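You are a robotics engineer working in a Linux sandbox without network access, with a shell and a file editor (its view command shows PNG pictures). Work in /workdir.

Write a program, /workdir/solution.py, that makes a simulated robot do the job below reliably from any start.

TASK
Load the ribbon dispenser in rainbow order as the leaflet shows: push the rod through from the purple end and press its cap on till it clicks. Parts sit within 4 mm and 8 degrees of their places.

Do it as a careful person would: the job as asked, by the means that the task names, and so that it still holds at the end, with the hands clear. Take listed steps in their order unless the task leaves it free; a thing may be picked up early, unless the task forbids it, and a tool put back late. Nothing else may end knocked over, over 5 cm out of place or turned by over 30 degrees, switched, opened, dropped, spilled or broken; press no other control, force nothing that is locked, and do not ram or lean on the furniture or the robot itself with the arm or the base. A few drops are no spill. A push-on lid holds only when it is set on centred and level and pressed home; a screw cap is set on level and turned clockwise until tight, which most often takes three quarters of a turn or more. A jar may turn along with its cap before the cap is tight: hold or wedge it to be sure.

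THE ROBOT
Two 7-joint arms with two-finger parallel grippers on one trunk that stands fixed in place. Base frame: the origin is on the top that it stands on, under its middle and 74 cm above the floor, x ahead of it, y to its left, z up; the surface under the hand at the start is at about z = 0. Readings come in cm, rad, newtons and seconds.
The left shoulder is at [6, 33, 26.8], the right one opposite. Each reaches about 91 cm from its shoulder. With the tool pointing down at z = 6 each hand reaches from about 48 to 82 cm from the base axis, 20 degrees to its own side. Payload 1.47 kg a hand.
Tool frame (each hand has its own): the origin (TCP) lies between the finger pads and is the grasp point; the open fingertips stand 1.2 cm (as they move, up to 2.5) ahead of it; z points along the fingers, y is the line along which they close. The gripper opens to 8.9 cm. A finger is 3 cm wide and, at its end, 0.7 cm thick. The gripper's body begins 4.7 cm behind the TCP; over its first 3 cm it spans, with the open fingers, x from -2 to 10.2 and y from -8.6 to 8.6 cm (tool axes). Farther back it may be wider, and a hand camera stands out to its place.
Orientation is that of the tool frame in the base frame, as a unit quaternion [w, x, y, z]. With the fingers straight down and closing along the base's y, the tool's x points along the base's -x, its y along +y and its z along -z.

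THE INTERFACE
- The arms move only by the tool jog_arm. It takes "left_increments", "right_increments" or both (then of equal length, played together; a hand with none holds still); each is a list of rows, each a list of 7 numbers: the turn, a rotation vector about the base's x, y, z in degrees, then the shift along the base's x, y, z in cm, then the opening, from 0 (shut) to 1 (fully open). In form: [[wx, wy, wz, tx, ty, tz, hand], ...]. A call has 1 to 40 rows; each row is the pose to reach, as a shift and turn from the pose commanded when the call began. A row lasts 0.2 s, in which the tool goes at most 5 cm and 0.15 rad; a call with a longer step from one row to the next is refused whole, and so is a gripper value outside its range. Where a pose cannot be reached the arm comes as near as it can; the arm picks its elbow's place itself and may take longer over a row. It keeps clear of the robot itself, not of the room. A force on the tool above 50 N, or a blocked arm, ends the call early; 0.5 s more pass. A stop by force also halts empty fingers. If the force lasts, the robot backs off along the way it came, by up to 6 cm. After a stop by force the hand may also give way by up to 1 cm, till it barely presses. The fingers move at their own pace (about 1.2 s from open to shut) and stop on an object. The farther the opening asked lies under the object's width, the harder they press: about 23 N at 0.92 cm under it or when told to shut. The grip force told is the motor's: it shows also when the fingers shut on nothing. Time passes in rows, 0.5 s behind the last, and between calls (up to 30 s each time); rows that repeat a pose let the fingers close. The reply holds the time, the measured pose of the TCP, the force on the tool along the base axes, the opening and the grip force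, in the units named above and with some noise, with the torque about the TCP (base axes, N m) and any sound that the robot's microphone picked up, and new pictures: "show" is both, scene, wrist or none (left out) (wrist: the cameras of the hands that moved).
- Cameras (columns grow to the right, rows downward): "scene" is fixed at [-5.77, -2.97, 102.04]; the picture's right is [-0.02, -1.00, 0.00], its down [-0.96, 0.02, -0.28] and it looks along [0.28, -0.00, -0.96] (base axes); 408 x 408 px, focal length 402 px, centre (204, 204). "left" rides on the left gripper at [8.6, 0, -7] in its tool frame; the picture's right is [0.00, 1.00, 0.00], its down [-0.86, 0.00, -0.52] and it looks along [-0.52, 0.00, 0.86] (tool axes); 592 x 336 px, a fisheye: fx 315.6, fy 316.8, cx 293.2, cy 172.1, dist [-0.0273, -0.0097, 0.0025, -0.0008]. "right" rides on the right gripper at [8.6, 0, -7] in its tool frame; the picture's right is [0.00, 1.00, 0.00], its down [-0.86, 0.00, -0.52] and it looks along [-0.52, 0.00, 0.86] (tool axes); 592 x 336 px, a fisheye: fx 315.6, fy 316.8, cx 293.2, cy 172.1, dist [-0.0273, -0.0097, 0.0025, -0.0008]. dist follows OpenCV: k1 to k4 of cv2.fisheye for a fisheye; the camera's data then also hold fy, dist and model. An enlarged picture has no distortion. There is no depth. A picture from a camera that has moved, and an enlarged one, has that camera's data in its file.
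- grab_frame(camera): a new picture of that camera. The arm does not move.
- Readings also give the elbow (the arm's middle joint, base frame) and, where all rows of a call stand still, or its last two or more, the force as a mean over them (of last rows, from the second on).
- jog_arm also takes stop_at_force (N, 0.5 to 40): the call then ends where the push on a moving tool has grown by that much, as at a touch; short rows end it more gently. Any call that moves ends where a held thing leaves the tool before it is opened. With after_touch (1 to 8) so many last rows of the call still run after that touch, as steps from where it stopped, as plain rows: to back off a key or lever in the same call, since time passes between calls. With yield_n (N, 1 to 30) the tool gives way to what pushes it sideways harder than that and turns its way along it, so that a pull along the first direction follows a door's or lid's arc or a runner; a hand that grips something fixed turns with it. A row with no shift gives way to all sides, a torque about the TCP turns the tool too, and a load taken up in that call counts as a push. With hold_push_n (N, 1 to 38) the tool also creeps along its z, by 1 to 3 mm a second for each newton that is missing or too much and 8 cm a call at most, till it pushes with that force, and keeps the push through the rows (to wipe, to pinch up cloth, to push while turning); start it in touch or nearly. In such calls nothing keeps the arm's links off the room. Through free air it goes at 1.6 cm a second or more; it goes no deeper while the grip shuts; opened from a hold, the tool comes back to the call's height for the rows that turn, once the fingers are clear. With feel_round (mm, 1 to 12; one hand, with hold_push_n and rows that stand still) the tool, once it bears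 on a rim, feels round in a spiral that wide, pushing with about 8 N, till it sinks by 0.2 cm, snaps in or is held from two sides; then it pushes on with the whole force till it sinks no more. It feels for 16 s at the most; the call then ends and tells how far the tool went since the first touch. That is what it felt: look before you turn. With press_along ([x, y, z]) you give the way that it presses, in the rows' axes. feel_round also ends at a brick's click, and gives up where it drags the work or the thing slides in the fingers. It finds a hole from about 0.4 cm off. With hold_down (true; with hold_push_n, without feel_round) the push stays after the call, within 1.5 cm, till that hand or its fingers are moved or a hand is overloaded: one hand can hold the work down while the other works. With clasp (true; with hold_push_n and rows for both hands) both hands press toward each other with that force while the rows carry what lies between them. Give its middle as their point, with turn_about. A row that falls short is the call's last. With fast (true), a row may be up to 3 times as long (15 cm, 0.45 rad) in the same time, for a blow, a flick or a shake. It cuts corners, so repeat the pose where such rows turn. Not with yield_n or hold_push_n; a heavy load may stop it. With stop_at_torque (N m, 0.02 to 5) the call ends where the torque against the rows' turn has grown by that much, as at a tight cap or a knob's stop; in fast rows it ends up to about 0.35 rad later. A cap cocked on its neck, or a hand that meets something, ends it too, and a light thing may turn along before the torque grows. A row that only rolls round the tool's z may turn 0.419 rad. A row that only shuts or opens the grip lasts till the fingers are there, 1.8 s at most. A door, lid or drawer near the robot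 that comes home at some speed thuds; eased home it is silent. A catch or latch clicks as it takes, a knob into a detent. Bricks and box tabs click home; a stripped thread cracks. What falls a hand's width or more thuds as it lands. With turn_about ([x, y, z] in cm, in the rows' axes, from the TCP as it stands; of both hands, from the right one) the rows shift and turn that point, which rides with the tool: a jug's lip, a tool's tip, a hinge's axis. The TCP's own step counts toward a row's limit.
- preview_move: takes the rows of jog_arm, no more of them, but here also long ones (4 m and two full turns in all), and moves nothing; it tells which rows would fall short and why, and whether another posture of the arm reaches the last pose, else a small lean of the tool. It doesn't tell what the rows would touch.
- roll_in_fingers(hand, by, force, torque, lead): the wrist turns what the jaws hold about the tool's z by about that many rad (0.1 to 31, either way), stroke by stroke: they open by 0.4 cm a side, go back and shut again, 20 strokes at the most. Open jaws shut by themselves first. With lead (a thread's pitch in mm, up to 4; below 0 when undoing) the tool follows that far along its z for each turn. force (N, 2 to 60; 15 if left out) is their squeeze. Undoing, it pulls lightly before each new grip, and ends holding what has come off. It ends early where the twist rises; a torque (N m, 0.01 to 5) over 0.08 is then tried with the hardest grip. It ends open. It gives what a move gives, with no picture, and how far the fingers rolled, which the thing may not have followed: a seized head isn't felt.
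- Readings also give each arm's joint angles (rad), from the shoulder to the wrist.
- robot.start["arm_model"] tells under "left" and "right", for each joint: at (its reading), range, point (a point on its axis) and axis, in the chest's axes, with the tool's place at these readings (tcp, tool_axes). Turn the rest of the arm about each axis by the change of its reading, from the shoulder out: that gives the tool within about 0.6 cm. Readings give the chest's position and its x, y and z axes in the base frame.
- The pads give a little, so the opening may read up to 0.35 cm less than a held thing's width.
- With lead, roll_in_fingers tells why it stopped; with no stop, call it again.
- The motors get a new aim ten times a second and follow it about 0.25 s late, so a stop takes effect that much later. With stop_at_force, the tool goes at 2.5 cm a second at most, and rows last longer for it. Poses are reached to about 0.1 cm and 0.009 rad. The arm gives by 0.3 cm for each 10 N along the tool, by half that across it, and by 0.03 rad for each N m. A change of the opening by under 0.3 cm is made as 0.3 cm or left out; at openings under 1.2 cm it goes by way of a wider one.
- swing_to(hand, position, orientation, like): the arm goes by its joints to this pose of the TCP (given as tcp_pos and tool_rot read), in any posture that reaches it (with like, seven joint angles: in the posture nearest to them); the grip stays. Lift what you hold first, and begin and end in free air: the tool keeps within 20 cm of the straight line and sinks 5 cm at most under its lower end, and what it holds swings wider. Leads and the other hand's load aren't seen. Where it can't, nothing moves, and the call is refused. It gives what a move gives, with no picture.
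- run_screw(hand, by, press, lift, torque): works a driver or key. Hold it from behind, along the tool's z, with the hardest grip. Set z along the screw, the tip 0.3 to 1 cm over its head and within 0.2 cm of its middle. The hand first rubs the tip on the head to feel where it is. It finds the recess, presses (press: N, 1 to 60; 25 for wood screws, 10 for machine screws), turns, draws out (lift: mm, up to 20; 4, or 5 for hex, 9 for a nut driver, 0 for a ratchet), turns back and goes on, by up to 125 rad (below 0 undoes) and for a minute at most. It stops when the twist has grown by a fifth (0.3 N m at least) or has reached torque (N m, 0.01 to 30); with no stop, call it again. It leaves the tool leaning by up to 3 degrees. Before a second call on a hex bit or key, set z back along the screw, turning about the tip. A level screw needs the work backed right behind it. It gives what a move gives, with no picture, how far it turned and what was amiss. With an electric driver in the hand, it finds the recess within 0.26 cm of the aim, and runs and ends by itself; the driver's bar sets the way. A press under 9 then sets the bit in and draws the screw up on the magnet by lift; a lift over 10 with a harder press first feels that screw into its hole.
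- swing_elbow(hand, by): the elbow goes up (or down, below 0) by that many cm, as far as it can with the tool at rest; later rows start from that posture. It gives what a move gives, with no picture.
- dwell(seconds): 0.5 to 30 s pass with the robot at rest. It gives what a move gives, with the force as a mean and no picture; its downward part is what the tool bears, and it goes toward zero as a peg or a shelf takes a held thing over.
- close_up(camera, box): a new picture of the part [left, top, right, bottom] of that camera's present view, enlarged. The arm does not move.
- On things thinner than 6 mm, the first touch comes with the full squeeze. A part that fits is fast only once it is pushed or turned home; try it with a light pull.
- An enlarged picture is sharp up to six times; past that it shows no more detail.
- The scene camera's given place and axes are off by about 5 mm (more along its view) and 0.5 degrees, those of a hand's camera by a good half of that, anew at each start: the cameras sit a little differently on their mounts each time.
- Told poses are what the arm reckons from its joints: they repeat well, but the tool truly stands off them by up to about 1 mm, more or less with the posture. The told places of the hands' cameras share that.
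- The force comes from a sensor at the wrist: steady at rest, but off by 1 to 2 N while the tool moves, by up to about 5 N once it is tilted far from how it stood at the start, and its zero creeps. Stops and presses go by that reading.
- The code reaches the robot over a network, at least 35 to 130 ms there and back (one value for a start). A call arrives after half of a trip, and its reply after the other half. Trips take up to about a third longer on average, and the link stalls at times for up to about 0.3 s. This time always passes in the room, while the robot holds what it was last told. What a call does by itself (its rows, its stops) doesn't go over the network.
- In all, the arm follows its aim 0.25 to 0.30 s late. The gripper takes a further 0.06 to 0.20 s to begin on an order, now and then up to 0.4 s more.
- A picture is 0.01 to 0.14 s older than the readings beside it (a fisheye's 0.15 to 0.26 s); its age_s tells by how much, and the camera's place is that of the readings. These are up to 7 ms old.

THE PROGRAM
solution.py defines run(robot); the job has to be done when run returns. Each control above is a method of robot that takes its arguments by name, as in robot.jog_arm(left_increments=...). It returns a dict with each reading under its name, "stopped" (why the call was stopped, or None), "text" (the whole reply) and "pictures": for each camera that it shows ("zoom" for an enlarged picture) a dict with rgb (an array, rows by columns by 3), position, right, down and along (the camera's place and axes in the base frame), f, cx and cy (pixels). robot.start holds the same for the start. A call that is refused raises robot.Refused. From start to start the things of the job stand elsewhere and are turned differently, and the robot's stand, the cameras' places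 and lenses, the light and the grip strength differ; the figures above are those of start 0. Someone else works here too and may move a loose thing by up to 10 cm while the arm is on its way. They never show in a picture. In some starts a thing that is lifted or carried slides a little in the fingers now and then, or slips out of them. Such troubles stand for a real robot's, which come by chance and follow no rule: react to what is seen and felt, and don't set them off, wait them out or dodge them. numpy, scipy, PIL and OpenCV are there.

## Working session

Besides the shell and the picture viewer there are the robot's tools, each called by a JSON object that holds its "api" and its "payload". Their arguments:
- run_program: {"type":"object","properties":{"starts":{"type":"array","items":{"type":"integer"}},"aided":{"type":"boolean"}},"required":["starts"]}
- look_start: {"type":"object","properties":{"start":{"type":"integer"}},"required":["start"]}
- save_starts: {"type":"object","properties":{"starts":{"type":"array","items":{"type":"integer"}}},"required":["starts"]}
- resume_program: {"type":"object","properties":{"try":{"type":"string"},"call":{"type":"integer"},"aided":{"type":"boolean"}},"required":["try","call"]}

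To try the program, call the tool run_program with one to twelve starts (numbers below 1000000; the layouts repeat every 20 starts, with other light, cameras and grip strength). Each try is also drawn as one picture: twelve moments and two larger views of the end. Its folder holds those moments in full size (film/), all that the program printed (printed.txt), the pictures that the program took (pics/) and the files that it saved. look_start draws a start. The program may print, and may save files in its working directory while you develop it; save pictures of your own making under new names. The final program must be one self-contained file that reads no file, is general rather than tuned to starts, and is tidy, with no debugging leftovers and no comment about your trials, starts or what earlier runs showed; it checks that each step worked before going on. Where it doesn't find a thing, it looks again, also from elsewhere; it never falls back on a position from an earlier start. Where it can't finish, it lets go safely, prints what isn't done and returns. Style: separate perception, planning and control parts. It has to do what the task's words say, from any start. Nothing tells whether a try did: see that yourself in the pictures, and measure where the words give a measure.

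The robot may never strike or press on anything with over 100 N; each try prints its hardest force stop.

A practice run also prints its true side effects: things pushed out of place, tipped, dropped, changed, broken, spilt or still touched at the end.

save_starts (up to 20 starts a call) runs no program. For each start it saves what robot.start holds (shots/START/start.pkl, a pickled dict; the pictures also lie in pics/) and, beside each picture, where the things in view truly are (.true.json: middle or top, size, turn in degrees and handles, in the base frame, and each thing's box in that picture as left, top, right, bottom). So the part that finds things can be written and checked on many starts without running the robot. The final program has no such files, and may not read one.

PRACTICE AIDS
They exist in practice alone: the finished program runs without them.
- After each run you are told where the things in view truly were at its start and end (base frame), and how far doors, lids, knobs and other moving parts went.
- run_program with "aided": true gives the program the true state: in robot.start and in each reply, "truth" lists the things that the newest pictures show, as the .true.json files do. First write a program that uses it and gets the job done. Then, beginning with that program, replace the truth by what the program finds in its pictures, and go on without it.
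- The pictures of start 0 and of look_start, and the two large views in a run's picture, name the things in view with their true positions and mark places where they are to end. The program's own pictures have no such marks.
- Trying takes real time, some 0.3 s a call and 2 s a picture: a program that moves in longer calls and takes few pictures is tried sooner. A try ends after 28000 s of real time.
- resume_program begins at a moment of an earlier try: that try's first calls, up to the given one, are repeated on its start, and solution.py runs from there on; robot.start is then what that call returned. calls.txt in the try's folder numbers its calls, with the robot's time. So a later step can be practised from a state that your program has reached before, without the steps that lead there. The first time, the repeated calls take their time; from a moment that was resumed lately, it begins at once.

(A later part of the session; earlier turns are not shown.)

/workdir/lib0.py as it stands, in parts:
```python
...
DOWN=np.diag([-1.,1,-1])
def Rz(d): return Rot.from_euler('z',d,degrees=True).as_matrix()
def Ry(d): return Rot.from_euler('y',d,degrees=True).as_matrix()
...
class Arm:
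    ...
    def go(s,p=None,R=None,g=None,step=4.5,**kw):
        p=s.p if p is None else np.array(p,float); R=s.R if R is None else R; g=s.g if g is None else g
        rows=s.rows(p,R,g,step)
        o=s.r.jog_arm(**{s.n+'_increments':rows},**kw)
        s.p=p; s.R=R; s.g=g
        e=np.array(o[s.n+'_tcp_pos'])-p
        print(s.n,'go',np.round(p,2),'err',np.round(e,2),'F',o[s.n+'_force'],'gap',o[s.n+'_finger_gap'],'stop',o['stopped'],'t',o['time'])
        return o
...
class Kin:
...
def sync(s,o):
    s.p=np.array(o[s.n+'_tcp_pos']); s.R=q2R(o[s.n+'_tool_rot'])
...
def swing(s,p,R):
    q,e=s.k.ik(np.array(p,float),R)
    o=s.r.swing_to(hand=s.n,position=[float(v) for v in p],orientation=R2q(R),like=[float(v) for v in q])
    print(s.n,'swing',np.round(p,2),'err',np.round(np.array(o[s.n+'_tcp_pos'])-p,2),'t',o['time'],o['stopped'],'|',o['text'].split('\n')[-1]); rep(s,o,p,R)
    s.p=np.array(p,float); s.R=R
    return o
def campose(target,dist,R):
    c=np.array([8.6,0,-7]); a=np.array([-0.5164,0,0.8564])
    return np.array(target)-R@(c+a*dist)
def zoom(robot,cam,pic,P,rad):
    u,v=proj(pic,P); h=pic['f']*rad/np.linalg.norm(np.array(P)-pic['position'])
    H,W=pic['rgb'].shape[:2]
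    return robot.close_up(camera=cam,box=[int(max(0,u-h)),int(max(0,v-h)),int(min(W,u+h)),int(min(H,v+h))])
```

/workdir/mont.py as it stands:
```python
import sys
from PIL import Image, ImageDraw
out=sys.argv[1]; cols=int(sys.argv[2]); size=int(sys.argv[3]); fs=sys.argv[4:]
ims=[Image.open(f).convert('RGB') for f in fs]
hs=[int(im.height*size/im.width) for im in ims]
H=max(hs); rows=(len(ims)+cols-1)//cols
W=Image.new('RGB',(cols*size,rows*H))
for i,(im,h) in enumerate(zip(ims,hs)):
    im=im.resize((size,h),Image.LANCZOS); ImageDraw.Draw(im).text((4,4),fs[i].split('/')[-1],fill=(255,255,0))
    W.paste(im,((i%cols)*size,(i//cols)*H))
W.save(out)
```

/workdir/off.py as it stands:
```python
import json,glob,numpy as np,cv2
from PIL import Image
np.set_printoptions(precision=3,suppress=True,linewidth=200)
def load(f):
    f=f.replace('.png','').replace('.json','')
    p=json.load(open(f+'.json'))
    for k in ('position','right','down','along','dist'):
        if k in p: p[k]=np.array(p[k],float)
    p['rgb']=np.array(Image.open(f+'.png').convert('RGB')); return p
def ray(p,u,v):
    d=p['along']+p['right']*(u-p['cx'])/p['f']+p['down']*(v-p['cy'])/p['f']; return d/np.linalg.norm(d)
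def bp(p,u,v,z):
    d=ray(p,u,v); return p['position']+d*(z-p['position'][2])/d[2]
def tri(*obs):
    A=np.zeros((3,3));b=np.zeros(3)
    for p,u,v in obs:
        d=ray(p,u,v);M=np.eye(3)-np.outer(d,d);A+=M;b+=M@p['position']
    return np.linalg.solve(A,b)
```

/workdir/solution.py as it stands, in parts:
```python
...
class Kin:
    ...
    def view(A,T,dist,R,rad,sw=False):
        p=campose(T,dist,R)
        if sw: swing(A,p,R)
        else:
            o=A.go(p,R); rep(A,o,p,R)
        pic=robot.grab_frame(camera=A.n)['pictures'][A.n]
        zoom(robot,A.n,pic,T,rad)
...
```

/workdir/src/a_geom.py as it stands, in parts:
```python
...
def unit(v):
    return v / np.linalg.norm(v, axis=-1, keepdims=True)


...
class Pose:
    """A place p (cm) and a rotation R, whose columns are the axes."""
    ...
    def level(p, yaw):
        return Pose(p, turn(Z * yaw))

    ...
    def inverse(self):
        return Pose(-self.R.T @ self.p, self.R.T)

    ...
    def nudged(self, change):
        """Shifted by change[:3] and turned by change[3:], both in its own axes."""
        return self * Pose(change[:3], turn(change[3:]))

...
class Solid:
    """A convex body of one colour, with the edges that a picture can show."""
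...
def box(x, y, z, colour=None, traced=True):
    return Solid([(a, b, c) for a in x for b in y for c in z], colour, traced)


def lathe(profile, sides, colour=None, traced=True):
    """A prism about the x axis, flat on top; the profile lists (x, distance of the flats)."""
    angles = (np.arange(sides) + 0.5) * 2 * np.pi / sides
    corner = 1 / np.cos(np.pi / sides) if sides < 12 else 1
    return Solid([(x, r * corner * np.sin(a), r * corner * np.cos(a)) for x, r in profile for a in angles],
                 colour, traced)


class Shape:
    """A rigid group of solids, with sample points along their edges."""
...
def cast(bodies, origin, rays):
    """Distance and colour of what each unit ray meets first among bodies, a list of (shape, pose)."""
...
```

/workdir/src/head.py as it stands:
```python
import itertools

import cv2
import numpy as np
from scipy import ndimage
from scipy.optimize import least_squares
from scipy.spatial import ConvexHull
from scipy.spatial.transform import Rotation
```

```bash
cd /workdir; cat > src/c_view.py <<'EOF'
# ---------------------------------------------------------------- perception: pictures and edge fitting

# Middle of the hue (degrees), its half width, and the least saturation.
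PAINTS = {"red": (0, 13, 0.45), "orange": (23.5, 6.5, 0.62), "yellow": (49, 8, 0.55), "green": (125, 35, 0.28),
          "blue": (219, 20, 0.36), "purple": (308, 34, 0.24), "wood": (34, 7, 0.36)}


class View:
    """One picture with its camera. Pixel centres lie at whole numbers."""

    def __init__(self, picture, mount):
        self.rgb = picture["rgb"].astype(np.float32)
        axes = np.column_stack([picture["right"], picture["down"], picture["along"]])
        self.told = Pose(picture["position"], Rotation.from_matrix(axes).as_matrix())
        self.mount = mount
        self.focal = np.array([picture["f"], picture.get("fy", picture["f"])], float)
        self.centre = np.array([picture["cx"], picture["cy"]], float) - 0.5
        self.bend = picture["dist"] if picture.get("model") == "fisheye" else None
        self.size = np.array(self.rgb.shape[1::-1])
        self.smooth = cv2.GaussianBlur(self.rgb, (0, 0), 0.7)
        self.hsv = cv2.cvtColor(self.smooth / 255, cv2.COLOR_RGB2HSV)
        self.paints = {}

    @property
    def pose(self):
        return self.told.nudged(self.mount.error)

    def bent(self, angle):
        return angle * np.polyval([*self.bend[::-1], 1], angle ** 2)

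    def project(self, points, pose=None):
        local = (pose or self.pose).inverse(points)
        if self.bend is None:
            return self.centre + self.focal * local[..., :2] / np.maximum(local[..., 2:], 1e-3)
        side = np.linalg.norm(local[..., :2], axis=-1, keepdims=True) + 1e-9
        angle = np.minimum(np.arctan2(side, local[..., 2:]), 1.45)
        return self.centre + self.focal * local[..., :2] / side * self.bent(angle)

    def rays(self, pixels):
        flat = (np.asarray(pixels, float) - self.centre) / self.focal
        if self.bend is not None:
            bent = np.linalg.norm(flat, axis=-1, keepdims=True) + 1e-9
            angles = np.linspace(0, 1.45, 200)
            flat = flat / bent * np.tan(np.interp(bent, self.bent(angles), angles))
        return unit(np.concatenate([flat, np.ones_like(flat[..., :1])], axis=-1)) @ self.pose.R.T

    def on_level(self, pixels, height):
        eye, rays = self.pose.p, self.rays(pixels)
        return eye + rays * (height - eye[2]) / np.minimum(rays[..., 2:], -1e-3)

    def holds(self, pixels, margin=0):
        return np.all((pixels >= margin) & (pixels <= self.size - 1 - margin), axis=-1)

    def pixels_per_cm(self, point):
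        return self.focal[0] / np.linalg.norm(point - self.pose.p)

    def paint(self, colour):
        """How surely each pixel has this colour, from 0 to 1."""
        if colour not in self.paints:
            middle, width, least = PAINTS[colour]
            hue, saturation, value = np.moveaxis(self.hsv, 2, 0)
            off = np.abs((hue - middle + 180) % 360 - 180)
            self.paints[colour] = (np.clip((width - off) / (0.4 * width) + 0.5, 0, 1)
                                   * np.clip((saturation - least) / 0.12 + 0.5, 0, 1)
                                   * np.clip(value / 0.03 - 1, 0, 1)).astype(np.float32)
        return self.paints[colour]


class Mount:
    """How a camera sits off its told place: a shift (cm) and a turn (rad) in its own axes."""

    def __init__(self, shift, angle):
        self.error = np.zeros(6)
        self.spread = np.array([shift] * 3 + [angle] * 3)


def sample(image, pixels):
    flat = pixels.reshape(-1, pixels.shape[-2], 2).astype(np.float32)
    values = cv2.remap(image, flat, None, cv2.INTER_LINEAR, borderMode=cv2.BORDER_REPLICATE)
    return values.reshape(pixels.shape[:-1] + image.shape[2:])


class Edges:
    """The edge points of a shape that one view should show, and where the picture has them."""

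    def __init__(self, view, shape, pose, others, reach, painted_only):
        self.view, eye = view, view.pose.p
        to_eye = pose.inverse(eye) - shape.points
        faces_a, faces_b = (np.sum(n * to_eye, axis=1) > 0 for n in (shape.normal_a, shape.normal_b))
        pixels = view.project(pose(shape.points))
        index = np.flatnonzero(((faces_a != faces_b) | (shape.sharp & faces_a)) & view.holds(pixels, 3))
        bodies, lines = [(shape, pose), *others], pose(shape.points[index]) - eye
        index = index[cast(bodies, eye, unit(lines))[0] > np.linalg.norm(lines, axis=1) - 0.05]
        pixels = pixels[index]
        along = unit(view.project(pose(shape.points[index] + 0.01 * shape.tangents[index])) - pixels + 1e-9)
        across = along[:, ::-1] * [1, -1]
        before, behind = (cast(bodies, eye, view.rays(pixels + side * across))[1] for side in (-1.5, 1.5))
        own = {s.colour for s in shape.solids if s.colour in PAINTS}
        painted = (before != behind) & np.array([a in own or b in own for a, b in zip(before, behind)], bool)
        keep = (painted | (not painted_only)) & (before != "finger") & (behind != "finger")
        self.index, self.points, self.painted = index[keep], shape.points[index[keep]], painted[keep]
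        self.across, self.found, self.weight = across[keep], pixels[keep], np.zeros(keep.sum())
        if keep.any():
            self.search(along[keep], before[keep], behind[keep], own, int(np.ceil(reach)))

    def search(self, along, before, behind, own, reach):
        steps = np.arange(-reach - 3, reach + 4)
        line = self.found[:, None] + steps[:, None] * self.across[:, None]
        rgb = np.mean([sample(self.view.smooth, line + k * along[:, None]) for k in (-1.5, 0, 1.5)], axis=0)
        rise = np.linalg.norm(rgb[:, 2:] - rgb[:, :-2], axis=2)
        merit = np.where(self.painted[:, None], 0, rise[:, 2:-2] / (rise[:, 2:-2] + 12))
        for colour in own:
            sign = self.painted * ((behind == colour).astype(float) - (before == colour))
            paint = sample(self.view.paint(colour), line)
            step = sign[:, None] * (paint[:, 6:] + paint[:, 5:-1] - paint[:, 1:-5] - paint[:, :-6]) / 2
            merit += np.clip(step - 0.15, 0, 1) * rise[:, 2:-2] / (rise[:, 2:-2] + 6)
        merit *= (rise[:, 2:-2] >= rise[:, 1:-3]) & (rise[:, 2:-2] >= rise[:, 3:-1]) & (rise[:, 2:-2] > 3)
        best = np.argmax(merit * np.exp(-0.7 * (steps[3:-3] / reach) ** 2), axis=1)
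        rows = np.arange(len(best))
        low, peak, high = (rise[rows, best + k] for k in (1, 2, 3))
        offset = steps[3:-3][best] + np.clip(0.5 * (high - low) / np.maximum(2 * peak - low - high, 1e-6), -1, 1)
        self.found = self.found + offset[:, None] * self.across
        self.weight = np.minimum(2 * merit[rows, best], 1)

    def misfit(self, pose, camera=None):
        """In pixels, across each edge."""
        return np.sum((self.view.project(pose(self.points), camera) - self.found) * self.across, axis=1)


def solve(misfit, prior, scale):
    """The parameters that make misfit(parameters) small, outliers aside; prior gives their own residuals."""
    x, size = np.zeros(len(prior.spread)), 1e-4
    for _ in range(4):
        residual, weight = misfit(x)
        weight = weight / (1 + (residual / scale) ** 2) ** 2 / max(scale, 1.5) ** 2
        slope = np.array([(misfit(x + size * step)[0] - residual) / size for step in np.eye(len(x))])
        stiffness = prior.spread ** -2.0
        x -= np.linalg.solve((slope * weight) @ slope.T + np.diag(stiffness),
                             (slope * weight) @ residual + stiffness * (x - prior.mean))
    return x
EOF
cat > dimfit.py <<'EOF'
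import sys,types
exec(open('src/head.py').read()+open('src/a_geom.py').read()+open('src/c_view.py').read())
from off import load
import glob
from PIL import Image, ImageDraw
def draw(view,E,pose,name,scale=1):
    im=Image.fromarray(view.rgb.astype(np.uint8)).resize(tuple(view.size*scale),Image.LANCZOS); d=ImageDraw.Draw(im)
    if len(E.points):
        uv=(view.project(pose(E.points))+0.5)*scale; r=E.misfit(pose)
        for (u,v),w,e in zip(uv,E.weight,r):
            d.ellipse([u-1,v-1,u+1,v+1],fill=(0,255,0) if w>0.1 and abs(e)<1 else (255,255,0) if w>0.1 else (255,0,0))
    im.save(name)
def dimfit(build,dims,pose,views,mount,free,reaches,spread,fitmount=True,others=lambda v:[],tag='d'):
    keys=[k for k in dims if k in free]
    for reach,po in reaches:
        sh=build(dims); Es=[Edges(v,sh,pose,others(v),reach,po) for v in views]
        # derivative of the sample points with respect to dims: via barycentric weights on corners
        W=[];k0=0
        for s in sh.solids:
            if s.traced:
                for a,b,_,_ in s.edges:
                    n=max(1,round(np.linalg.norm(s.corners[b]-s.corners[a])/0.3))
                    W+=[(k0+a,k0+b,(k+.5)/n) for k in range(n)]
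            k0+=len(s.corners)
        W=np.array(W); ia,ib,fr=W[:,0].astype(int),W[:,1].astype(int),W[:,2:]
        D=[]
        for k in keys:
            dc=(build({**dims,k:dims[k]+0.01}).corners-sh.corners)/0.01; D.append(dc[ia]*(1-fr)+dc[ib]*fr)
        D=np.array(D).reshape(len(keys),len(W),3); base=[E.points.copy() for E in Es]
        def mis(x):
            r=[]
            for E,b in zip(Es,base):
                E.points=b+np.tensordot(x[12:],D[:,E.index],1)
                r.append(E.misfit(pose.nudged(x[:6]),E.view.told.nudged(mount.error+x[6:12])))
            return np.concatenate(r),np.concatenate([E.weight for E in Es])
        pr=types.SimpleNamespace(spread=np.r_[spread,mount.spread*(1 if fitmount else 1e-5),[0.05 if not po else 0.02]*len(keys)],mean=np.r_[np.zeros(6),-mount.error*fitmount,np.zeros(len(keys))])
        x=solve(mis,pr,max(0.7,reach/3)); r,w=mis(x)
        pose=pose.nudged(x[:6]); mount.error=mount.error+x[6:12]
        dims={**dims,**{k:dims[k]+x[12+i] for i,k in enumerate(keys)}}
    print(pose,'mount',mount.error[:3],np.degrees(mount.error[3:]),'mad',np.median(np.abs(r[w>0.1])),len(r),(w>0.1).mean())
    print({k:round(float(v),3) for k,v in dims.items()})
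    for i,(v,E) in enumerate(zip(views,Es)): draw(v,E,pose,f'v/{tag}{i}.png')
    return dims,pose
EOF
cat > d1.py <<'EOF'
from dimfit import *
P=sorted(glob.glob('runs/003_start8/pics/*zoom.png'))
m=Mount(0.3,0.006); V=[View(load(f),m) for f in P[:9]]
def cradle(d):
    S=[box((d['wi'],d['wo']),(-d['ww'],d['ww']),(d['b'],5.8+d['dh']),'purple'),box((-d['wo'],-d['wi']),(-d['ww'],d['ww']),(d['b'],5.8+d['dh'])),
       box((-7.5,7.5),(-3.6,3.6),(0,d['b']),traced=False)]
    for s in (1,-1):
        S.append(Solid([(x,s*y,z) for x in (-d['wi'],d['wi']) for y,z in ((d['to'],d['b']),(d['to'],d['th']),(d['ti'],d['th']),(0.5,d['b']+0.02))]))
    for k in (-1.5,-.5,.5,1.5):
        S.append(Solid([(k*d['p']+x,y,z) for y in (-d['dw'],d['dw']) for x,z in ((-d['dt'],1.3),(d['dt'],1.3),(-d['dt'],d['ds']),(d['dt'],d['ds']),(-d['dr'],d['dz']),(d['dr'],d['dz']))]))
    for sx,r1,r2 in ((d['wo'],'h1','h1'),(d['wi']-0.01,'h2','h2'),(-d['wi'],'h1','h1'),(-d['wo']-0.01,'h2','h2')):
        S.append(Solid(lathe([(sx,d[r1]),(sx+0.01,d[r1])],24).corners+[0,0,d['hz']],'purple' if sx>0 else None))
    return Shape(S)
d=dict(wi=6.25,wo=7.1,ww=3.08,b=1.0,dh=0,to=3.07,th=2.6,ti=2.5,p=2.52,dw=2.15,dt=0.16,ds=3.0,dr=0.05,dz=3.45,h1=0.7,h2=0.5,hz=4.15)
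pose=Pose.level([33.3,7.2,0],-np.pi/2); sp=[1,1,1e-5,1e-6,1e-6,0.1]
d,pose=dimfit(cradle,d,pose,V,m,[],[(15,True),(10,True),(5,True)],sp)
d,pose=dimfit(cradle,d,pose,V,m,['wi','wo','ww','p'],[(5,False),(4,False),(3,False)],sp)
d,pose=dimfit(cradle,d,pose,V,m,[k for k in d if k!='dh'],[(5,False),(4,False),(4,False),(3,False),(3,False),(2,False),(2,False)],sp)
EOF
time python3 d1.py; python3 mont.py v/m.png 3 592 v/d0.png v/d2.png v/d5.png v/d6.png v/d7.png v/d8.png
```

```text
[33.35 7.11 0.00] heading -89.6 slope 0.0 mount [0.15  0.18  0.115] [ 0.231 -0.633 -0.127] mad 0.978607866863209 739 0.8024357239512855
{'wi': 6.25, 'wo': 7.1, 'ww': 3.08, 'b': 1.0, 'dh': 0.0, 'to': 3.07, 'th': 2.6, 'ti': 2.5, 'p': 2.52, 'dw': 2.15, 'dt': 0.16, 'ds': 3.0, 'dr': 0.05, 'dz': 3.45, 'h1': 0.7, 'h2': 0.5, 'hz': 4.15}
[33.31 7.10 0.00] heading -90.7 slope -0.0 mount [ 0.481  0.038 -0.478] [ 0.032 -1.412  0.944] mad 0.8442046377621718 6854 0.9521447330026263
{'wi': 6.418, 'wo': 7.304, 'ww': 3.182, 'b': 1.0, 'dh': 0.0, 'to': 3.07, 'th': 2.6, 'ti': 2.5, 'p': 2.626, 'dw': 2.15, 'dt': 0.16, 'ds': 3.0, 'dr': 0.05, 'dz': 3.45, 'h1': 0.7, 'h2': 0.5, 'hz': 4.15}
[33.31 7.10 0.00] heading -90.6 slope -0.0 mount [ 0.495  0.145 -0.302] [ 0.199 -1.457  0.823] mad 0.6518098078399076 6755 0.9324944485566248
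{'wi': 6.359, 'wo': 7.234, 'ww': 3.158, 'b': 1.163, 'dh': 0.0, 'to': 3.009, 'th': 2.652, 'ti': 2.496, 'p': 2.592, 'dw': 2.173, 'dt': 0.16, 'ds': 3.155, 'dr': 0.057, 'dz': 3.658, 'h1': 0.72, 'h2': 0.454, 'hz': 4.189}
real	0m25.424s
user	0m27.760s
sys	0m0.508s
```

View /workdir/v/m.png

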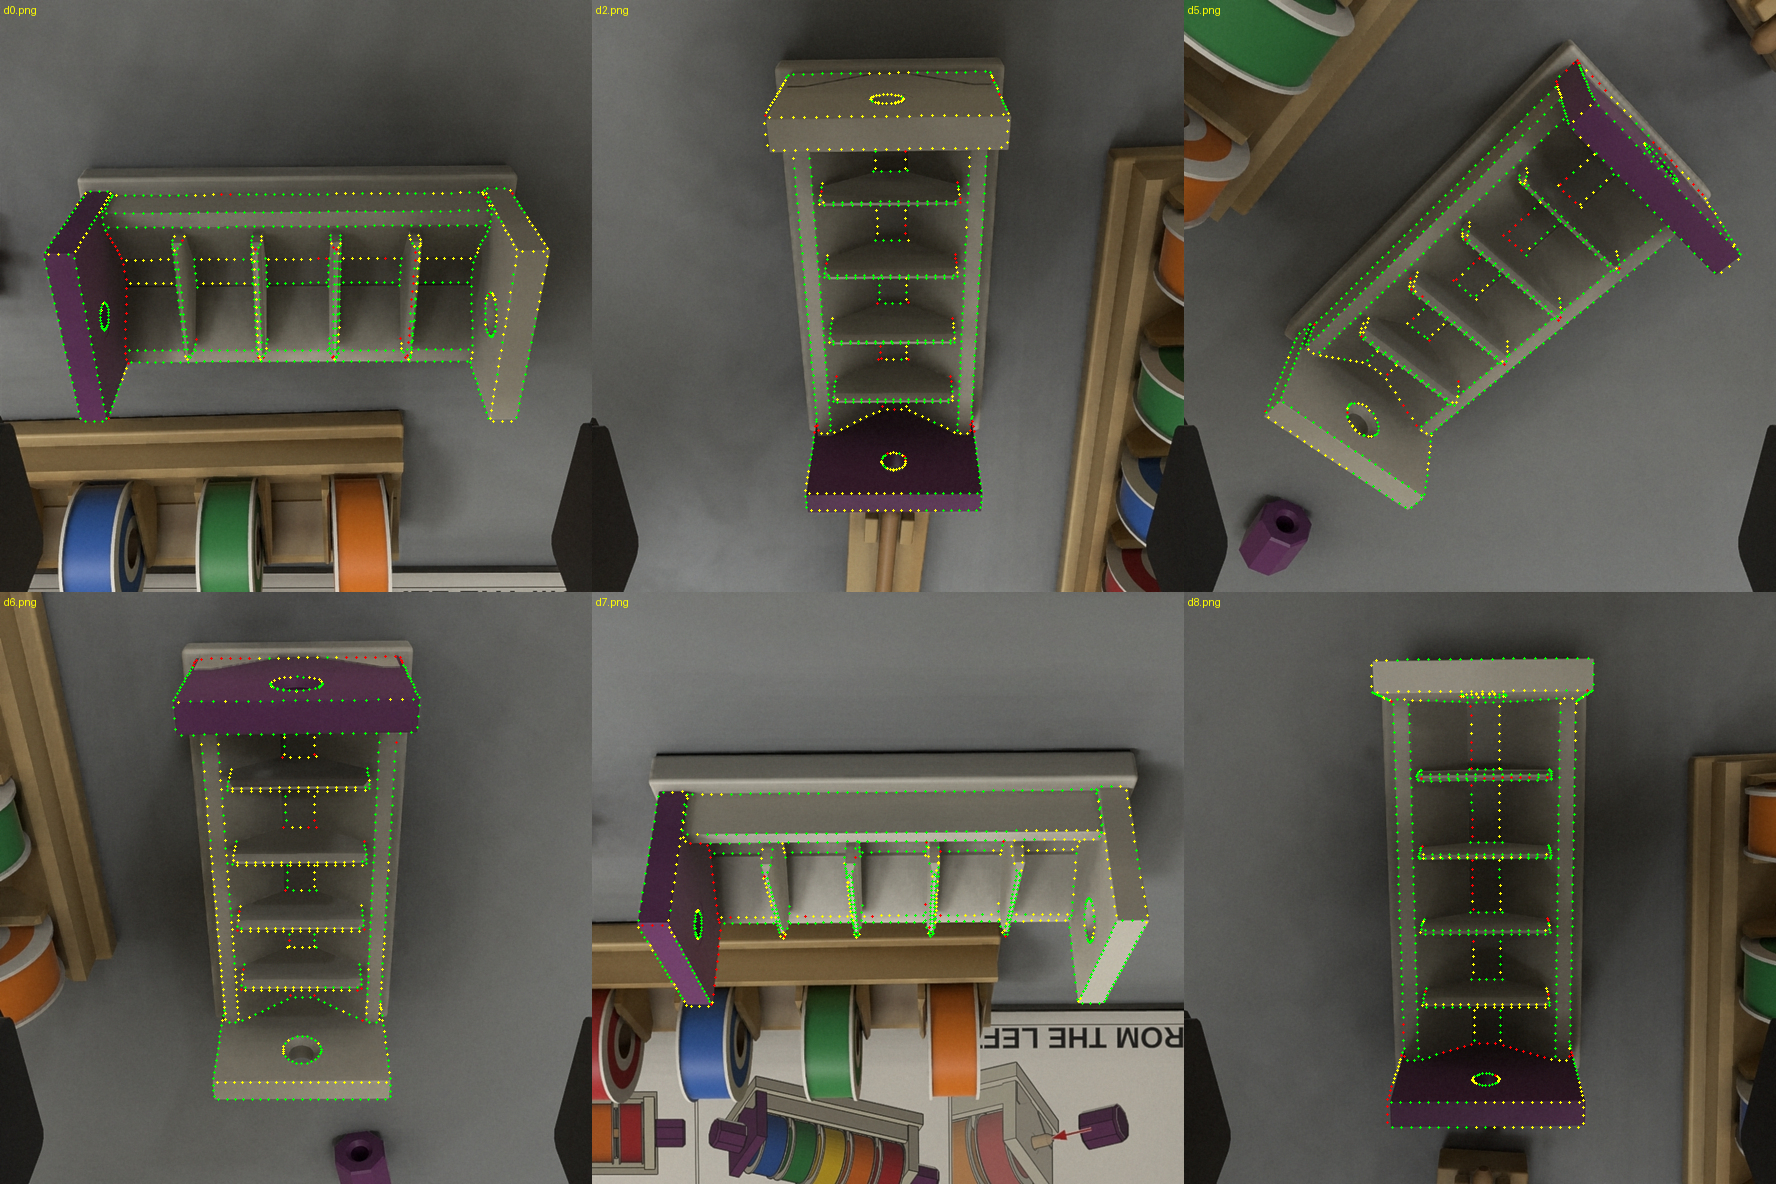

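```bash
cd /workdir; python3 - <<'EOF'
s=open('dimfit.py').read()
s=s[:s.index('def dimfit')]+'''
def dimfit(build,dims,pose,views,mount,free,reaches,spread,fitmount=True,others=lambda v:[],tag='d',pv=(0.05,0.002),show=True):
    keys=[k for k in dims if k in free]
    for v in views:
        if not hasattr(v,'own'): v.own=np.zeros(6); v.mount=Mount(1,1); v.mount.error=mount.error.copy()
    for reach,po in reaches:
        sh=build(dims); Es=[Edges(v,sh,pose,others(v),reach,po) for v in views]
        W=[];k0=0
        for s in sh.solids:
            if s.traced:
                for a,b,_,_ in s.edges:
                    n=max(1,round(np.linalg.norm(s.corners[b]-s.corners[a])/0.3))
                    W+=[(k0+a,k0+b,(k+.5)/n) for k in range(n)]
            k0+=len(s.corners)
        W=np.array(W); ia,ib,fr=W[:,0].astype(int),W[:,1].astype(int),W[:,2:]
        D=[]
        for k in keys:
            dc=(build({**dims,k:dims[k]+0.01}).corners-sh.corners)/0.01; D.append(dc[ia]*(1-fr)+dc[ib]*fr)
        D=np.array(D).reshape(len(keys),len(W),3); base=[E.points.copy() for E in Es]; nk=len(keys); N=12+nk+6*len(views)
        sp=np.r_[spread,mount.spread*(1 if fitmount else 1e-5),[0.05]*nk,([pv[0]]*3+[pv[1]]*3)*len(views)]
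        mean=np.r_[np.zeros(6),-mount.error*fitmount,np.zeros(nk),-np.concatenate([v.own for v in views])]
        x=np.zeros(N); sc=max(0.7,reach/3)
        def one(i,x):
            E=Es[i]; E.points=base[i]+np.tensordot(x[12:12+nk],D[:,E.index],1)
            return E.misfit(pose.nudged(x[:6]),E.view.told.nudged(mount.error+x[6:12]+E.view.own+x[12+nk+6*i:18+nk+6*i]))
        for it in range(3):
            H=np.diag(sp**-2.);g=sp**-2.*(x-mean); rs=[]
            for i,E in enumerate(Es):
                if not len(E.points): continue
                idx=np.r_[0:12+nk,12+nk+6*i:18+nk+6*i]; r=one(i,x)
                J=np.array([(one(i,x+1e-4*np.eye(N)[k])-r)/1e-4 for k in idx]); w=E.weight/(1+(r/sc)**2)**2/1.5**2
                H[np.ix_(idx,idx)]+=(J*w)@J.T; g[idx]+=(J*w)@r; rs.append(r[E.weight>0.1])
            x-=np.linalg.solve(H,g)
        for i in range(len(Es)): one(i,x)
        pose=pose.nudged(x[:6]); mount.error=mount.error+x[6:12]
        for i,v in enumerate(views): v.own=v.own+x[12+nk+6*i:18+nk+6*i]; v.mount.error=mount.error+v.own
        dims={**dims,**{k:dims[k]+x[12+i] for i,k in enumerate(keys)}}
    print(pose,'mount',mount.error[:3],np.degrees(mount.error[3:]),'mad',np.median(np.abs(np.concatenate(rs))))
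    print({k:round(float(v),3) for k,v in dims.items()})
    if show:
        print(np.array([np.r_[v.own[:3],np.degrees(v.own[3:])] for v in views]))
        for i,(v,E) in enumerate(zip(views,Es)): draw(v,E,pose,f'v/{tag}{i}.png')
    return dims,pose
'''
open('dimfit.py','w').write(s)
s=open('d1.py').read()
s=s.replace("for x in (-d['wi'],d['wi']) for y,z","for x in (-d['wo']-.01,d['wo']+.01) for y,z").replace("[(15,True),(10,True),(5,True)],sp)","[(15,True),(10,True),(5,True)],sp,show=False)").replace("(3,False)],sp)","(3,False)],sp,show=False)")
open('d1.py','w').write(s)
EOF
time python3 d1.py
```

```text
[33.31 7.11 0.00] heading -89.2 slope 0.0 mount [0.004 0.15  0.116] [ 0.13  -0.267 -0.124] mad 0.14308643185250847
{'wi': 6.25, 'wo': 7.1, 'ww': 3.08, 'b': 1.0, 'dh': 0.0, 'to': 3.07, 'th': 2.6, 'ti': 2.5, 'p': 2.52, 'dw': 2.15, 'dt': 0.16, 'ds': 3.0, 'dr': 0.05, 'dz': 3.45, 'h1': 0.7, 'h2': 0.5, 'hz': 4.15}
[33.30 7.10 -0.00] heading -89.4 slope -0.0 mount [-0.02   0.039 -0.378] [-0.035 -0.239  0.023] mad 0.7546351175434721
{'wi': 6.382, 'wo': 7.265, 'ww': 3.158, 'b': 1.0, 'dh': 0.0, 'to': 3.07, 'th': 2.6, 'ti': 2.5, 'p': 2.598, 'dw': 2.15, 'dt': 0.16, 'ds': 3.0, 'dr': 0.05, 'dz': 3.45, 'h1': 0.7, 'h2': 0.5, 'hz': 4.15}
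[33.29 7.10 -0.00] heading -89.4 slope -0.0 mount [-0.009  0.127 -0.061] [ 0.086 -0.27  -0.015] mad 0.15871064611099825
{'wi': 6.283, 'wo': 7.157, 'ww': 3.109, 'b': 1.282, 'dh': 0.0, 'to': 2.969, 'th': 2.761, 'ti': 2.467, 'p': 2.568, 'dw': 2.168, 'dt': 0.157, 'ds': 3.183, 'dr': 0.055, 'dz': 3.629, 'h1': 0.721, 'h2': 0.457, 'hz': 4.238}
[[-0.007  0.003  0.04  -0.009  0.001 -0.137]
 [ 0.02  -0.016 -0.04   0.001 -0.006  0.013]
 [-0.027 -0.039  0.012  0.042 -0.014 -0.012]
 [ 0.009  0.008 -0.017 -0.014  0.039  0.04 ]
 [-0.003  0.028  0.016 -0.043  0.004  0.016]
 [ 0.039 -0.001 -0.027  0.016  0.041  0.047]
 [ 0.035 -0.006  0.01  -0.029  0.034  0.015]
 [-0.054  0.044  0.094  0.035 -0.102 -0.018]
 [-0.012 -0.017 -0.09   0.011 -0.026  0.034]]
real	0m19.045s
user	0m18.902s
sys	0m0.359s
```

```bash
cd /workdir; cat >> d1.py <<'EOF'
for k in range(3): d,pose=dimfit(cradle,d,pose,V,m,[k for k in d if k!='dh'],[(2,False)]*4,sp,show=k==2)
print('--- spool')
def spool(d,c='red'):
    S=[lathe([(-d['wi'],d['r']),(d['wi'],d['r'])],48,c)]
    for s in (1,-1):
        S+=[lathe([(s*d['wi'],d['R']),(s*d['wo'],d['R'])],48),lathe([(s*d['wo'],d['r2']),(s*(d['wo']+.01),d['r2'])],32,c),lathe([(s*d['wo'],d['r1']),(s*(d['wo']+.02),d['r1'])],24),lathe([(s*d['wo'],d['r0']),(s*(d['wo']+.03),d['r0'])],24)]
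    return Shape(S)
ds=dict(wi=0.93,wo=1.05,r=2.48,R=2.65,r2=2.05,r1=1.25,r0=0.78)
V2=[View(load(f),m) for f in P[12:15]]
ps=Pose.level([45,-5.9,4.2],np.radians(92)); sp2=[1,1,0.1,1e-6,0.02,0.1]
ds,ps=dimfit(spool,ds,ps,V2,m,[],[(15,True),(10,True),(5,True)],sp2,fitmount=False,show=False)
ds,ps=dimfit(spool,ds,ps,V2,m,list(ds),[(5,False),(4,False),(4,False),(3,False),(3,False),(2,False),(2,False)],sp2,fitmount=False,tag='s')
print('--- rod')
def rod(d):
    return Shape([lathe([(-d['l'],d['r']-d['c0']),(-d['l']+d['c0'],d['r']),(d['l']-d['c1'],d['r']),(d['l'],d['r']-d['c1'])],8,'purple'),lathe([(d['l'],d['s']),(d['L']-d['t'],d['s']),(d['L'],d['e'])],24)])
dr=dict(l=1.3,r=1.2,c0=0.2,c1=0.15,s=0.4,L=17.1,t=0.4,e=0.2)
V3=[View(load(f),m) for f in P[9:12]]+[View(load(f'runs/002_start8/pics/{k}_zoom'),m) for k in ('025','026')]
a=np.radians(86);pr=Pose.level([32.6-7.9*np.cos(a),-13.2-7.9*np.sin(a),2],a); sp3=[1,1,0.1,0.02,0.01,0.1]
dr,pr=dimfit(rod,dr,pr,V3,m,[],[(15,True),(10,True),(8,False),(5,False)],sp3,fitmount=False,show=False)
dr,pr=dimfit(rod,dr,pr,V3,m,list(dr),[(6,False),(6,False),(5,False),(4,False),(4,False),(3,False),(3,False),(2,False),(2,False)],sp3,fitmount=False,tag='r')
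print('--- cap')
def cap(d):
    return Shape([lathe([(-d['l'],d['r']-d['c0']),(-d['l']+d['c0'],d['r']),(d['l']-d['c1'],d['r']),(d['l'],d['r']-d['c1'])],8,'purple'),lathe([(d['l'],d['h']),(d['l']+.01,d['h'])],24,'purple')])
dc=dict(l=1.3,r=1.2,c0=0.2,c1=0.1,h=0.65)
m2=Mount(.3,.006);V4=[View(load(f),m2) for f in P[15:18]]
pc=Pose.level([30.2,24.2,1.2],np.radians(-79)); sp4=[.1,.1,1e-4,1e-5,1e-5,0.1]
dc,pc=dimfit(cap,dc,pc,V4,m2,[],[(50,True),(30,True),(15,True),(10,True),(8,False),(5,False)],sp4,show=False)
dc,pc=dimfit(cap,dc,pc,V4,m2,['c0','c1','h','l'],[(9,False),(9,False),(6,False),(6,False),(5,False),(4,False),(4,False),(3,False),(3,False),(2,False),(2,False)],sp4,tag='c')
EOF
time python3 d1.py | grep -v '^ *\[\[\? *-\?0\.'; python3 mont.py v/m.png 3 500 v/s0.png v/s2.png v/r3.png v/r4.png v/c0.png v/c1.png
```

```text
[33.31 7.11 0.00] heading -89.2 slope 0.0 mount [0.004 0.15  0.116] [ 0.13  -0.267 -0.124] mad 0.14308643185250847
{'wi': 6.25, 'wo': 7.1, 'ww': 3.08, 'b': 1.0, 'dh': 0.0, 'to': 3.07, 'th': 2.6, 'ti': 2.5, 'p': 2.52, 'dw': 2.15, 'dt': 0.16, 'ds': 3.0, 'dr': 0.05, 'dz': 3.45, 'h1': 0.7, 'h2': 0.5, 'hz': 4.15}
[33.30 7.10 -0.00] heading -89.4 slope -0.0 mount [-0.02   0.039 -0.378] [-0.035 -0.239  0.023] mad 0.7546351175434721
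{'wi': 6.382, 'wo': 7.265, 'ww': 3.158, 'b': 1.0, 'dh': 0.0, 'to': 3.07, 'th': 2.6, 'ti': 2.5, 'p': 2.598, 'dw': 2.15, 'dt': 0.16, 'ds': 3.0, 'dr': 0.05, 'dz': 3.45, 'h1': 0.7, 'h2': 0.5, 'hz': 4.15}
[33.29 7.10 -0.00] heading -89.4 slope -0.0 mount [-0.009  0.127 -0.061] [ 0.086 -0.27  -0.015] mad 0.15871064611099825
{'wi': 6.283, 'wo': 7.157, 'ww': 3.109, 'b': 1.282, 'dh': 0.0, 'to': 2.969, 'th': 2.761, 'ti': 2.467, 'p': 2.568, 'dw': 2.168, 'dt': 0.157, 'ds': 3.183, 'dr': 0.055, 'dz': 3.629, 'h1': 0.721, 'h2': 0.457, 'hz': 4.238}
[33.29 7.10 -0.00] heading -89.4 slope -0.0 mount [-0.009  0.129 -0.05 ] [ 0.088 -0.27  -0.014] mad 0.15840731088459992
{'wi': 6.279, 'wo': 7.153, 'ww': 3.108, 'b': 1.286, 'dh': 0.0, 'to': 2.968, 'th': 2.762, 'ti': 2.466, 'p': 2.567, 'dw': 2.168, 'dt': 0.157, 'ds': 3.184, 'dr': 0.055, 'dz': 3.63, 'h1': 0.721, 'h2': 0.457, 'hz': 4.239}
[33.29 7.10 -0.00] heading -89.4 slope -0.0 mount [-0.009  0.129 -0.047] [ 0.088 -0.27  -0.015] mad 0.1580605783660528
{'wi': 6.279, 'wo': 7.152, 'ww': 3.107, 'b': 1.287, 'dh': 0.0, 'to': 2.967, 'th': 2.762, 'ti': 2.465, 'p': 2.567, 'dw': 2.167, 'dt': 0.157, 'ds': 3.186, 'dr': 0.055, 'dz': 3.631, 'h1': 0.721, 'h2': 0.457, 'hz': 4.239}
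[33.29 7.10 -0.00] heading -89.4 slope -0.0 mount [-0.009  0.129 -0.046] [ 0.088 -0.27  -0.014] mad 0.1579846646715355
{'wi': 6.278, 'wo': 7.152, 'ww': 3.107, 'b': 1.287, 'dh': 0.0, 'to': 2.967, 'th': 2.763, 'ti': 2.465, 'p': 2.567, 'dw': 2.167, 'dt': 0.157, 'ds': 3.186, 'dr': 0.055, 'dz': 3.631, 'h1': 0.721, 'h2': 0.457, 'hz': 4.239}
--- spool
[44.99 -5.99 4.24] heading 92.5 slope 0.1 mount [-0.009  0.129 -0.046] [ 0.088 -0.27  -0.014] mad 0.5045031598496665
{'wi': 0.93, 'wo': 1.05, 'r': 2.48, 'R': 2.65, 'r2': 2.05, 'r1': 1.25, 'r0': 0.78}
[44.99 -5.99 4.23] heading 92.5 slope -0.0 mount [-0.009  0.129 -0.046] [ 0.088 -0.27  -0.014] mad 0.13646807800351285
{'wi': 0.911, 'wo': 1.04, 'r': 2.517, 'R': 2.662, 'r2': 2.066, 'r1': 1.287, 'r0': 0.786}
--- rod
[32.11 -21.21 1.84] heading 86.4 slope 0.5 mount [-0.009  0.129 -0.046] [ 0.088 -0.27  -0.014] mad 0.3429432485065802
{'l': 1.3, 'r': 1.2, 'c0': 0.2, 'c1': 0.15, 's': 0.4, 'L': 17.1, 't': 0.4, 'e': 0.2}
[32.01 -21.12 2.05] heading 86.2 slope 0.1 mount [-0.009  0.129 -0.046] [ 0.088 -0.27  -0.014] mad 0.16051413990443575
{'l': 1.289, 'r': 1.188, 'c0': 0.206, 'c1': 0.097, 's': 0.402, 'L': 16.985, 't': 0.252, 'e': 0.09}
--- cap
[30.23 24.21 1.20] heading -78.5 slope -0.0 mount [-0.077 -0.058  0.002] [-0.017  0.249  0.174] mad 0.26730031928550857
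{'l': 1.3, 'r': 1.2, 'c0': 0.2, 'c1': 0.1, 'h': 0.65}
[30.22 24.21 1.20] heading -78.5 slope -0.0 mount [-0.03  -0.045  0.018] [0.003 0.127 0.086] mad 0.1477371885556646
{'l': 1.299, 'r': 1.2, 'c0': 0.203, 'c1': 0.096, 'h': 0.641}
real	0m58.478s
user	0m58.159s
sys	0m0.529s
```

View /workdir/v/m.png

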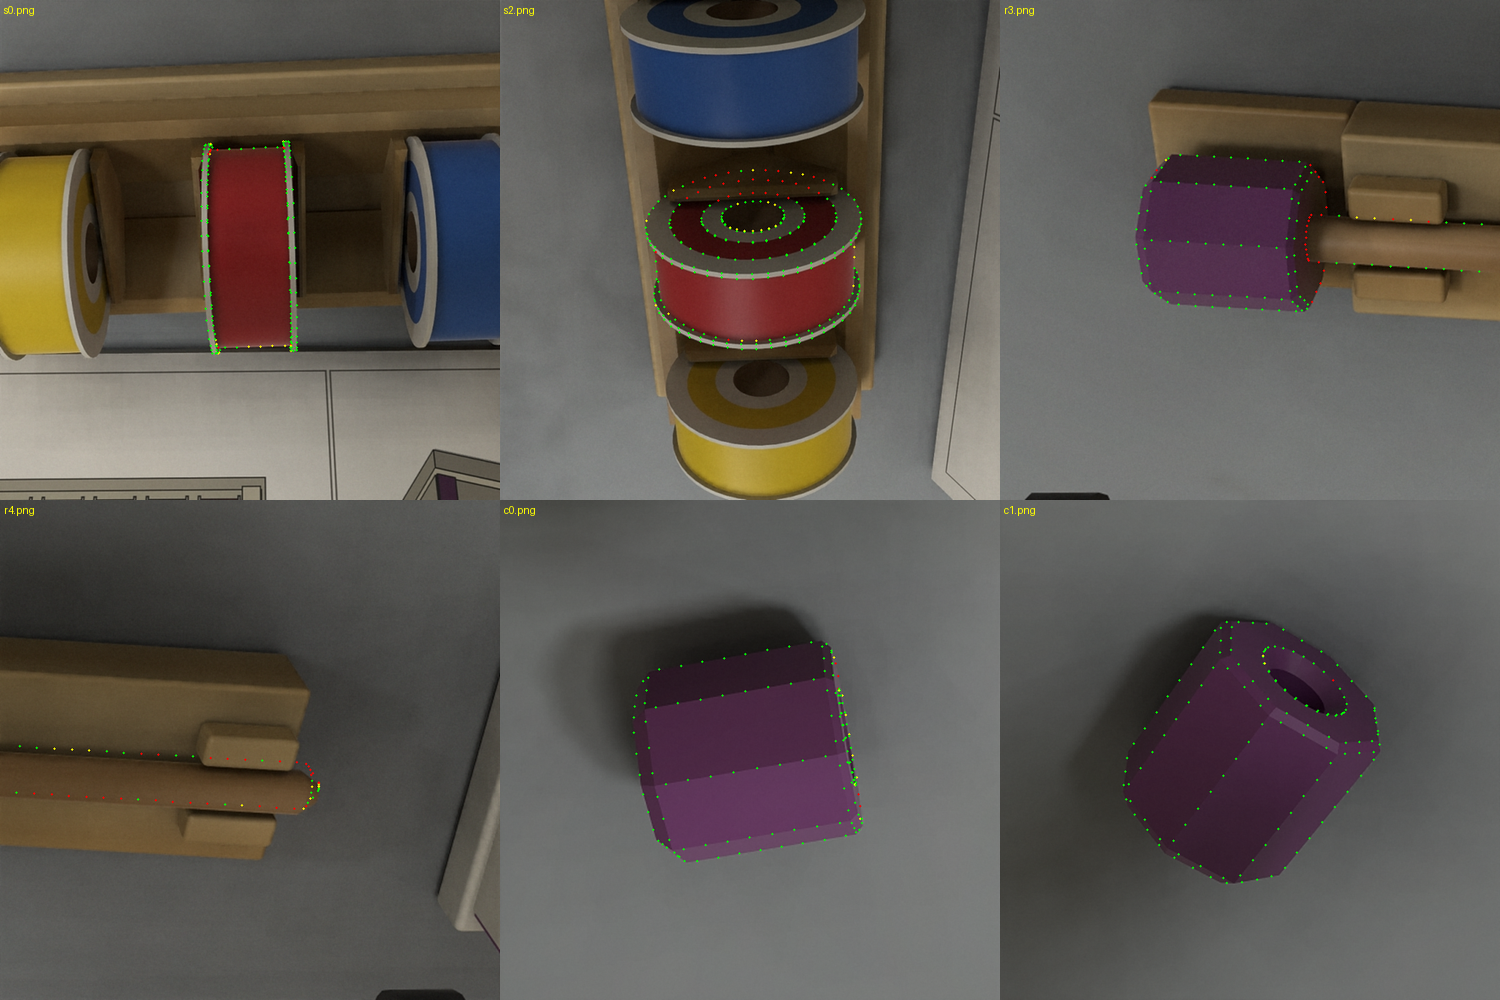

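```bash
cd /workdir; cat lib0.py > solution.py; cat >> solution.py <<'EOF'
def run(robot):
    np.set_printoptions(suppress=True,linewidth=200)
    L=Arm(robot,'left'); Rr=Arm(robot,'right'); L.k=Kin(robot.start,'left'); Rr.k=Kin(robot.start,'right')
    swing(L,[44,30,28],Rz(90)@DOWN)
    R=Rz(-90)@DOWN
    swing(Rr,[21,-4,18],R)
    for g in (8.9,6.5,5.3,3.5,2.4,0.9,0):
        Rr.g=g/8.9
        Rr.go([21,-4,4]); Rr.go(); 
        for k in range(2): o=robot.dwell(seconds=0.6)
        o=robot.jog_arm(right_increments=[[0,0,0,0,0,-0.15*k,Rr.g] for k in range(1,24)],stop_at_force=4)
        print('TOUCH',g,o['right_finger_gap'],o['right_tcp_pos'],o['right_force'],o['stopped'])
        o=robot.dwell(seconds=0.6); print('   ',o['right_tcp_pos'],o['right_force'])
        sync(Rr,o); Rr.go([21,-4,6],R)
        if g in (8.9,5.3,2.4,0):
            robot.dwell(seconds=0.6)
            robot.close_up(camera='right',box=[125,0,461,336])
    T=np.array([24,0,14])
    Rr.g=1; Rr.go([24,0,10],R)
    RL=Rz(90)@Rot.from_euler('y',0,degrees=True).as_matrix()@DOWN
    RL=Rz(-90)@Ry(-45)@DOWN
    p=campose(T,30,RL); print(p)
    swing(L,[30,22,26],Rz(-90)@DOWN)
    for g in (8.9,5.3,2.4):
        if g==8.9: L.go(p+[4,0,0],Rz(-8)@RL)
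        Rr.g=g/8.9; Rr.go(); robot.dwell(seconds=1.2)
        pic=robot.grab_frame(camera='left')['pictures']['left']; zoom(robot,'left',pic,T,13)
    for psi in (-45,0):
        Rr.go(R=Rz(psi)@DOWN)
        robot.dwell(seconds=0.5); zoom(robot,'left',pic,T,13)
    L.go([34,22,26],Rz(-90)@DOWN)
    Rr.go([30,-10,20],Rz(-90)@DOWN)
    for psi,P in ((-180,[22,-6,20]),(-230,[20,-10,20])):
        Rr.go(P,Rz(psi)@DOWN)
        pic=robot.grab_frame(camera='right')['pictures']['right']; zoom(robot,'right',pic,[3,0,8],11)
EOF
```

```text
(no output)
```

{"api": "run_program", "payload": {"starts": [8]}}

```text
start 8: the program ran to its end; ended at 114 s after 88 calls; force stops 0; side effects: none; picture: runs/004_start8/film.png
truly, at the start (base frame, cm): dispenser cradle middle [33.3, 7.2, 2.9], turned -90.0 degrees; red ribbon spool middle [45.0, -5.9, 4.2], turned 2.0 degrees; orange ribbon spool middle [44.4, 9.7, 4.2], turned 2.0 degrees; yellow ribbon spool middle [45.2, -11.1, 4.2], turned 2.0 degrees; green ribbon spool middle [44.6, 4.5, 4.2], turned 2.0 degrees; blue ribbon spool middle [44.8, -0.7, 4.2], turned 2.0 degrees; wooden rod middle [32.6, -13.2, 2.0], turned 86.0 degrees; purple end cap middle [30.2, 24.2, 1.2], turned 101.0 degrees; rod rest middle [32.5, -13.6, 1.1], turned -94.0 degrees; spool rest middle [44.8, -0.7, 1.8], turned -88.0 degrees; leaflet middle [60.8, 3.4, 13.3], turned -89.0 degrees; letter a block middle [43.5, -38.8, 1.4], turned -87.0 degrees; thumb nut middle [29.0, -38.5, 0.6], turned 0.0 degrees; letter o block middle [43.9, -44.0, 1.4], turned -94.0 degrees
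truly, at the end (base frame, cm): dispenser cradle middle [33.3, 7.2, 2.9], turned -90.0 degrees; red ribbon spool middle [45.0, -5.9, 4.2], turned 2.0 degrees; orange ribbon spool middle [44.4, 9.7, 4.2], turned 2.0 degrees; yellow ribbon spool middle [45.2, -11.1, 4.2], turned 2.0 degrees; green ribbon spool middle [44.6, 4.5, 4.2], turned 2.0 degrees; blue ribbon spool middle [44.8, -0.7, 4.2], turned 2.0 degrees; wooden rod middle [32.6, -13.2, 2.0], turned 86.0 degrees; purple end cap middle [30.2, 24.2, 1.2], turned 101.0 degrees; rod rest middle [32.5, -13.6, 1.1], turned -94.0 degrees; spool rest middle [44.8, -0.7, 1.8], turned -88.0 degrees; thumb nut middle [29.0, -38.5, 0.6], turned 0.0 degrees; leaflet middle [60.8, 3.4, 13.3], turned -89.0 degrees; letter a block middle [43.5, -38.8, 1.4], turned -87.0 degrees
, 0.5]
right go [21. -4.  6.] err [-0.08  0.02  0.02] F [0.0, 0.2, 0.2] gap 2.42 stop None t 58.3
right go [21. -4.  4.] err [-0.01  0.   -0.02] F [0.2, 0.2, 0.4] gap 0.8 stop None t 60.9
right go [21. -4.  4.] err [-0.01  0.   -0.02] F [0.3, 0.2, 0.5] gap 0.8 stop None t 61.8
TOUCH 0.9 0.8 [21.03, -3.98, 2.5] [0.4, -0.2, 0.8] stopped in row 12 (right hand): the force on the tool changed by as much as was asked; the commanded pose now lies on the row's line, as far along as the tool got
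    [21.02, -3.98, 2.5] [0.3, 0.0, 0.6]
right go [21. -4.  6.] err [-0.08 -0.04  0.  ] F [-0.6, -0.2, 0.0] gap 0.8 stop None t 69.0
right go [21. -4.  4.] err [-0.06 -0.02 -0.01] F [0.0, -0.2, 0.6] gap 0.0 stop None t 70.4
right go [21. -4.  4.] err [-0.06 -0.02  0.  ] F [-0.1, -0.1, 0.5] gap 0.0 stop None t 71.2
TOUCH 0 0.0 [20.96, -4.01, 2.43] [-0.1, -0.4, 0.5] stopped in row 13 (right hand): the force on the tool changed by as much as was asked; the commanded pose now lies on the row's line, as far along as the tool got
    [20.96, -3.99, 2.43] [-0.1, -0.2, 0.2]
right go [21. -4.  6.] err [ 0.02 -0.01  0.07] F [-0.2, 0.0, -0.1] gap 0.0 stop None t 78.8
right go [24.  0. 10.] err [ 0.   -0.01 -0.02] F [-0.2, -0.3, -0.5] gap 5.32 stop None t 81.3
[24.         18.09061989 22.34386002]
left swing [30 22 26] err [-0.03  0.03  0.03] t 86.0 None | chest axes: [[1.0, 0.0, 0.0], [0.0, 1.0, 0.0], [0.0, 0.0, 1.0]]
    q [ 0.44 -0.76 -0.01  2.58 -0.01  1.32  2.01] nat [ 0.43 -0.76  0.    2.58  0.    1.32  2.  ] elbow [-8.71, 40.08, 51.69] rot err [ 0.24 -0.08  0.08]
left go [28.   18.09 22.34] err [0.   0.01 0.07] F [0.7, -0.1, 1.4] gap 8.89 stop None t 87.8
right go [24.  0. 10.] err [-0.01 -0.05 -0.04] F [-0.2, -0.2, 0.0] gap 8.89 stop None t 88.6
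right go [24.  0. 10.] err [-0.01 -0.05 -0.04] F [-0.4, -0.2, 0.1] gap 5.28 stop None t 92.0
right go [24.  0. 10.] err [-0.01 -0.05 -0.05] F [-0.3, -0.3, 0.1] gap 2.42 stop None t 95.5
right go [24.  0. 10.] err [-0.02 -0.05 -0.06] F [0.1, -0.1, 0.5] gap 2.42 stop None t 99.2
right go [24.  0. 10.] err [ 0.01 -0.06 -0.04] F [-0.1, -0.3, 0.1] gap 2.42 stop None t 102.2
left go [34. 22. 26.] err [0.01 0.01 0.01] F [0.0, -0.3, -0.5] gap 8.89 stop None t 105.2
right go [ 30. -10.  20.] err [ 0.03 -0.03  0.06] F [0.1, -0.1, 0.6] gap 2.42 stop None t 108.2
right go [22. -6. 20.] err [ 0.01 -0.07  0.01] F [0.1, -0.1, 0.2] gap 2.42 stop None t 111.3
right go [ 20. -10.  20.] err [-0.02 -0.03  0.01] F [0.2, 0.2, -0.1] gap 2.42 stop None t 113.5
```

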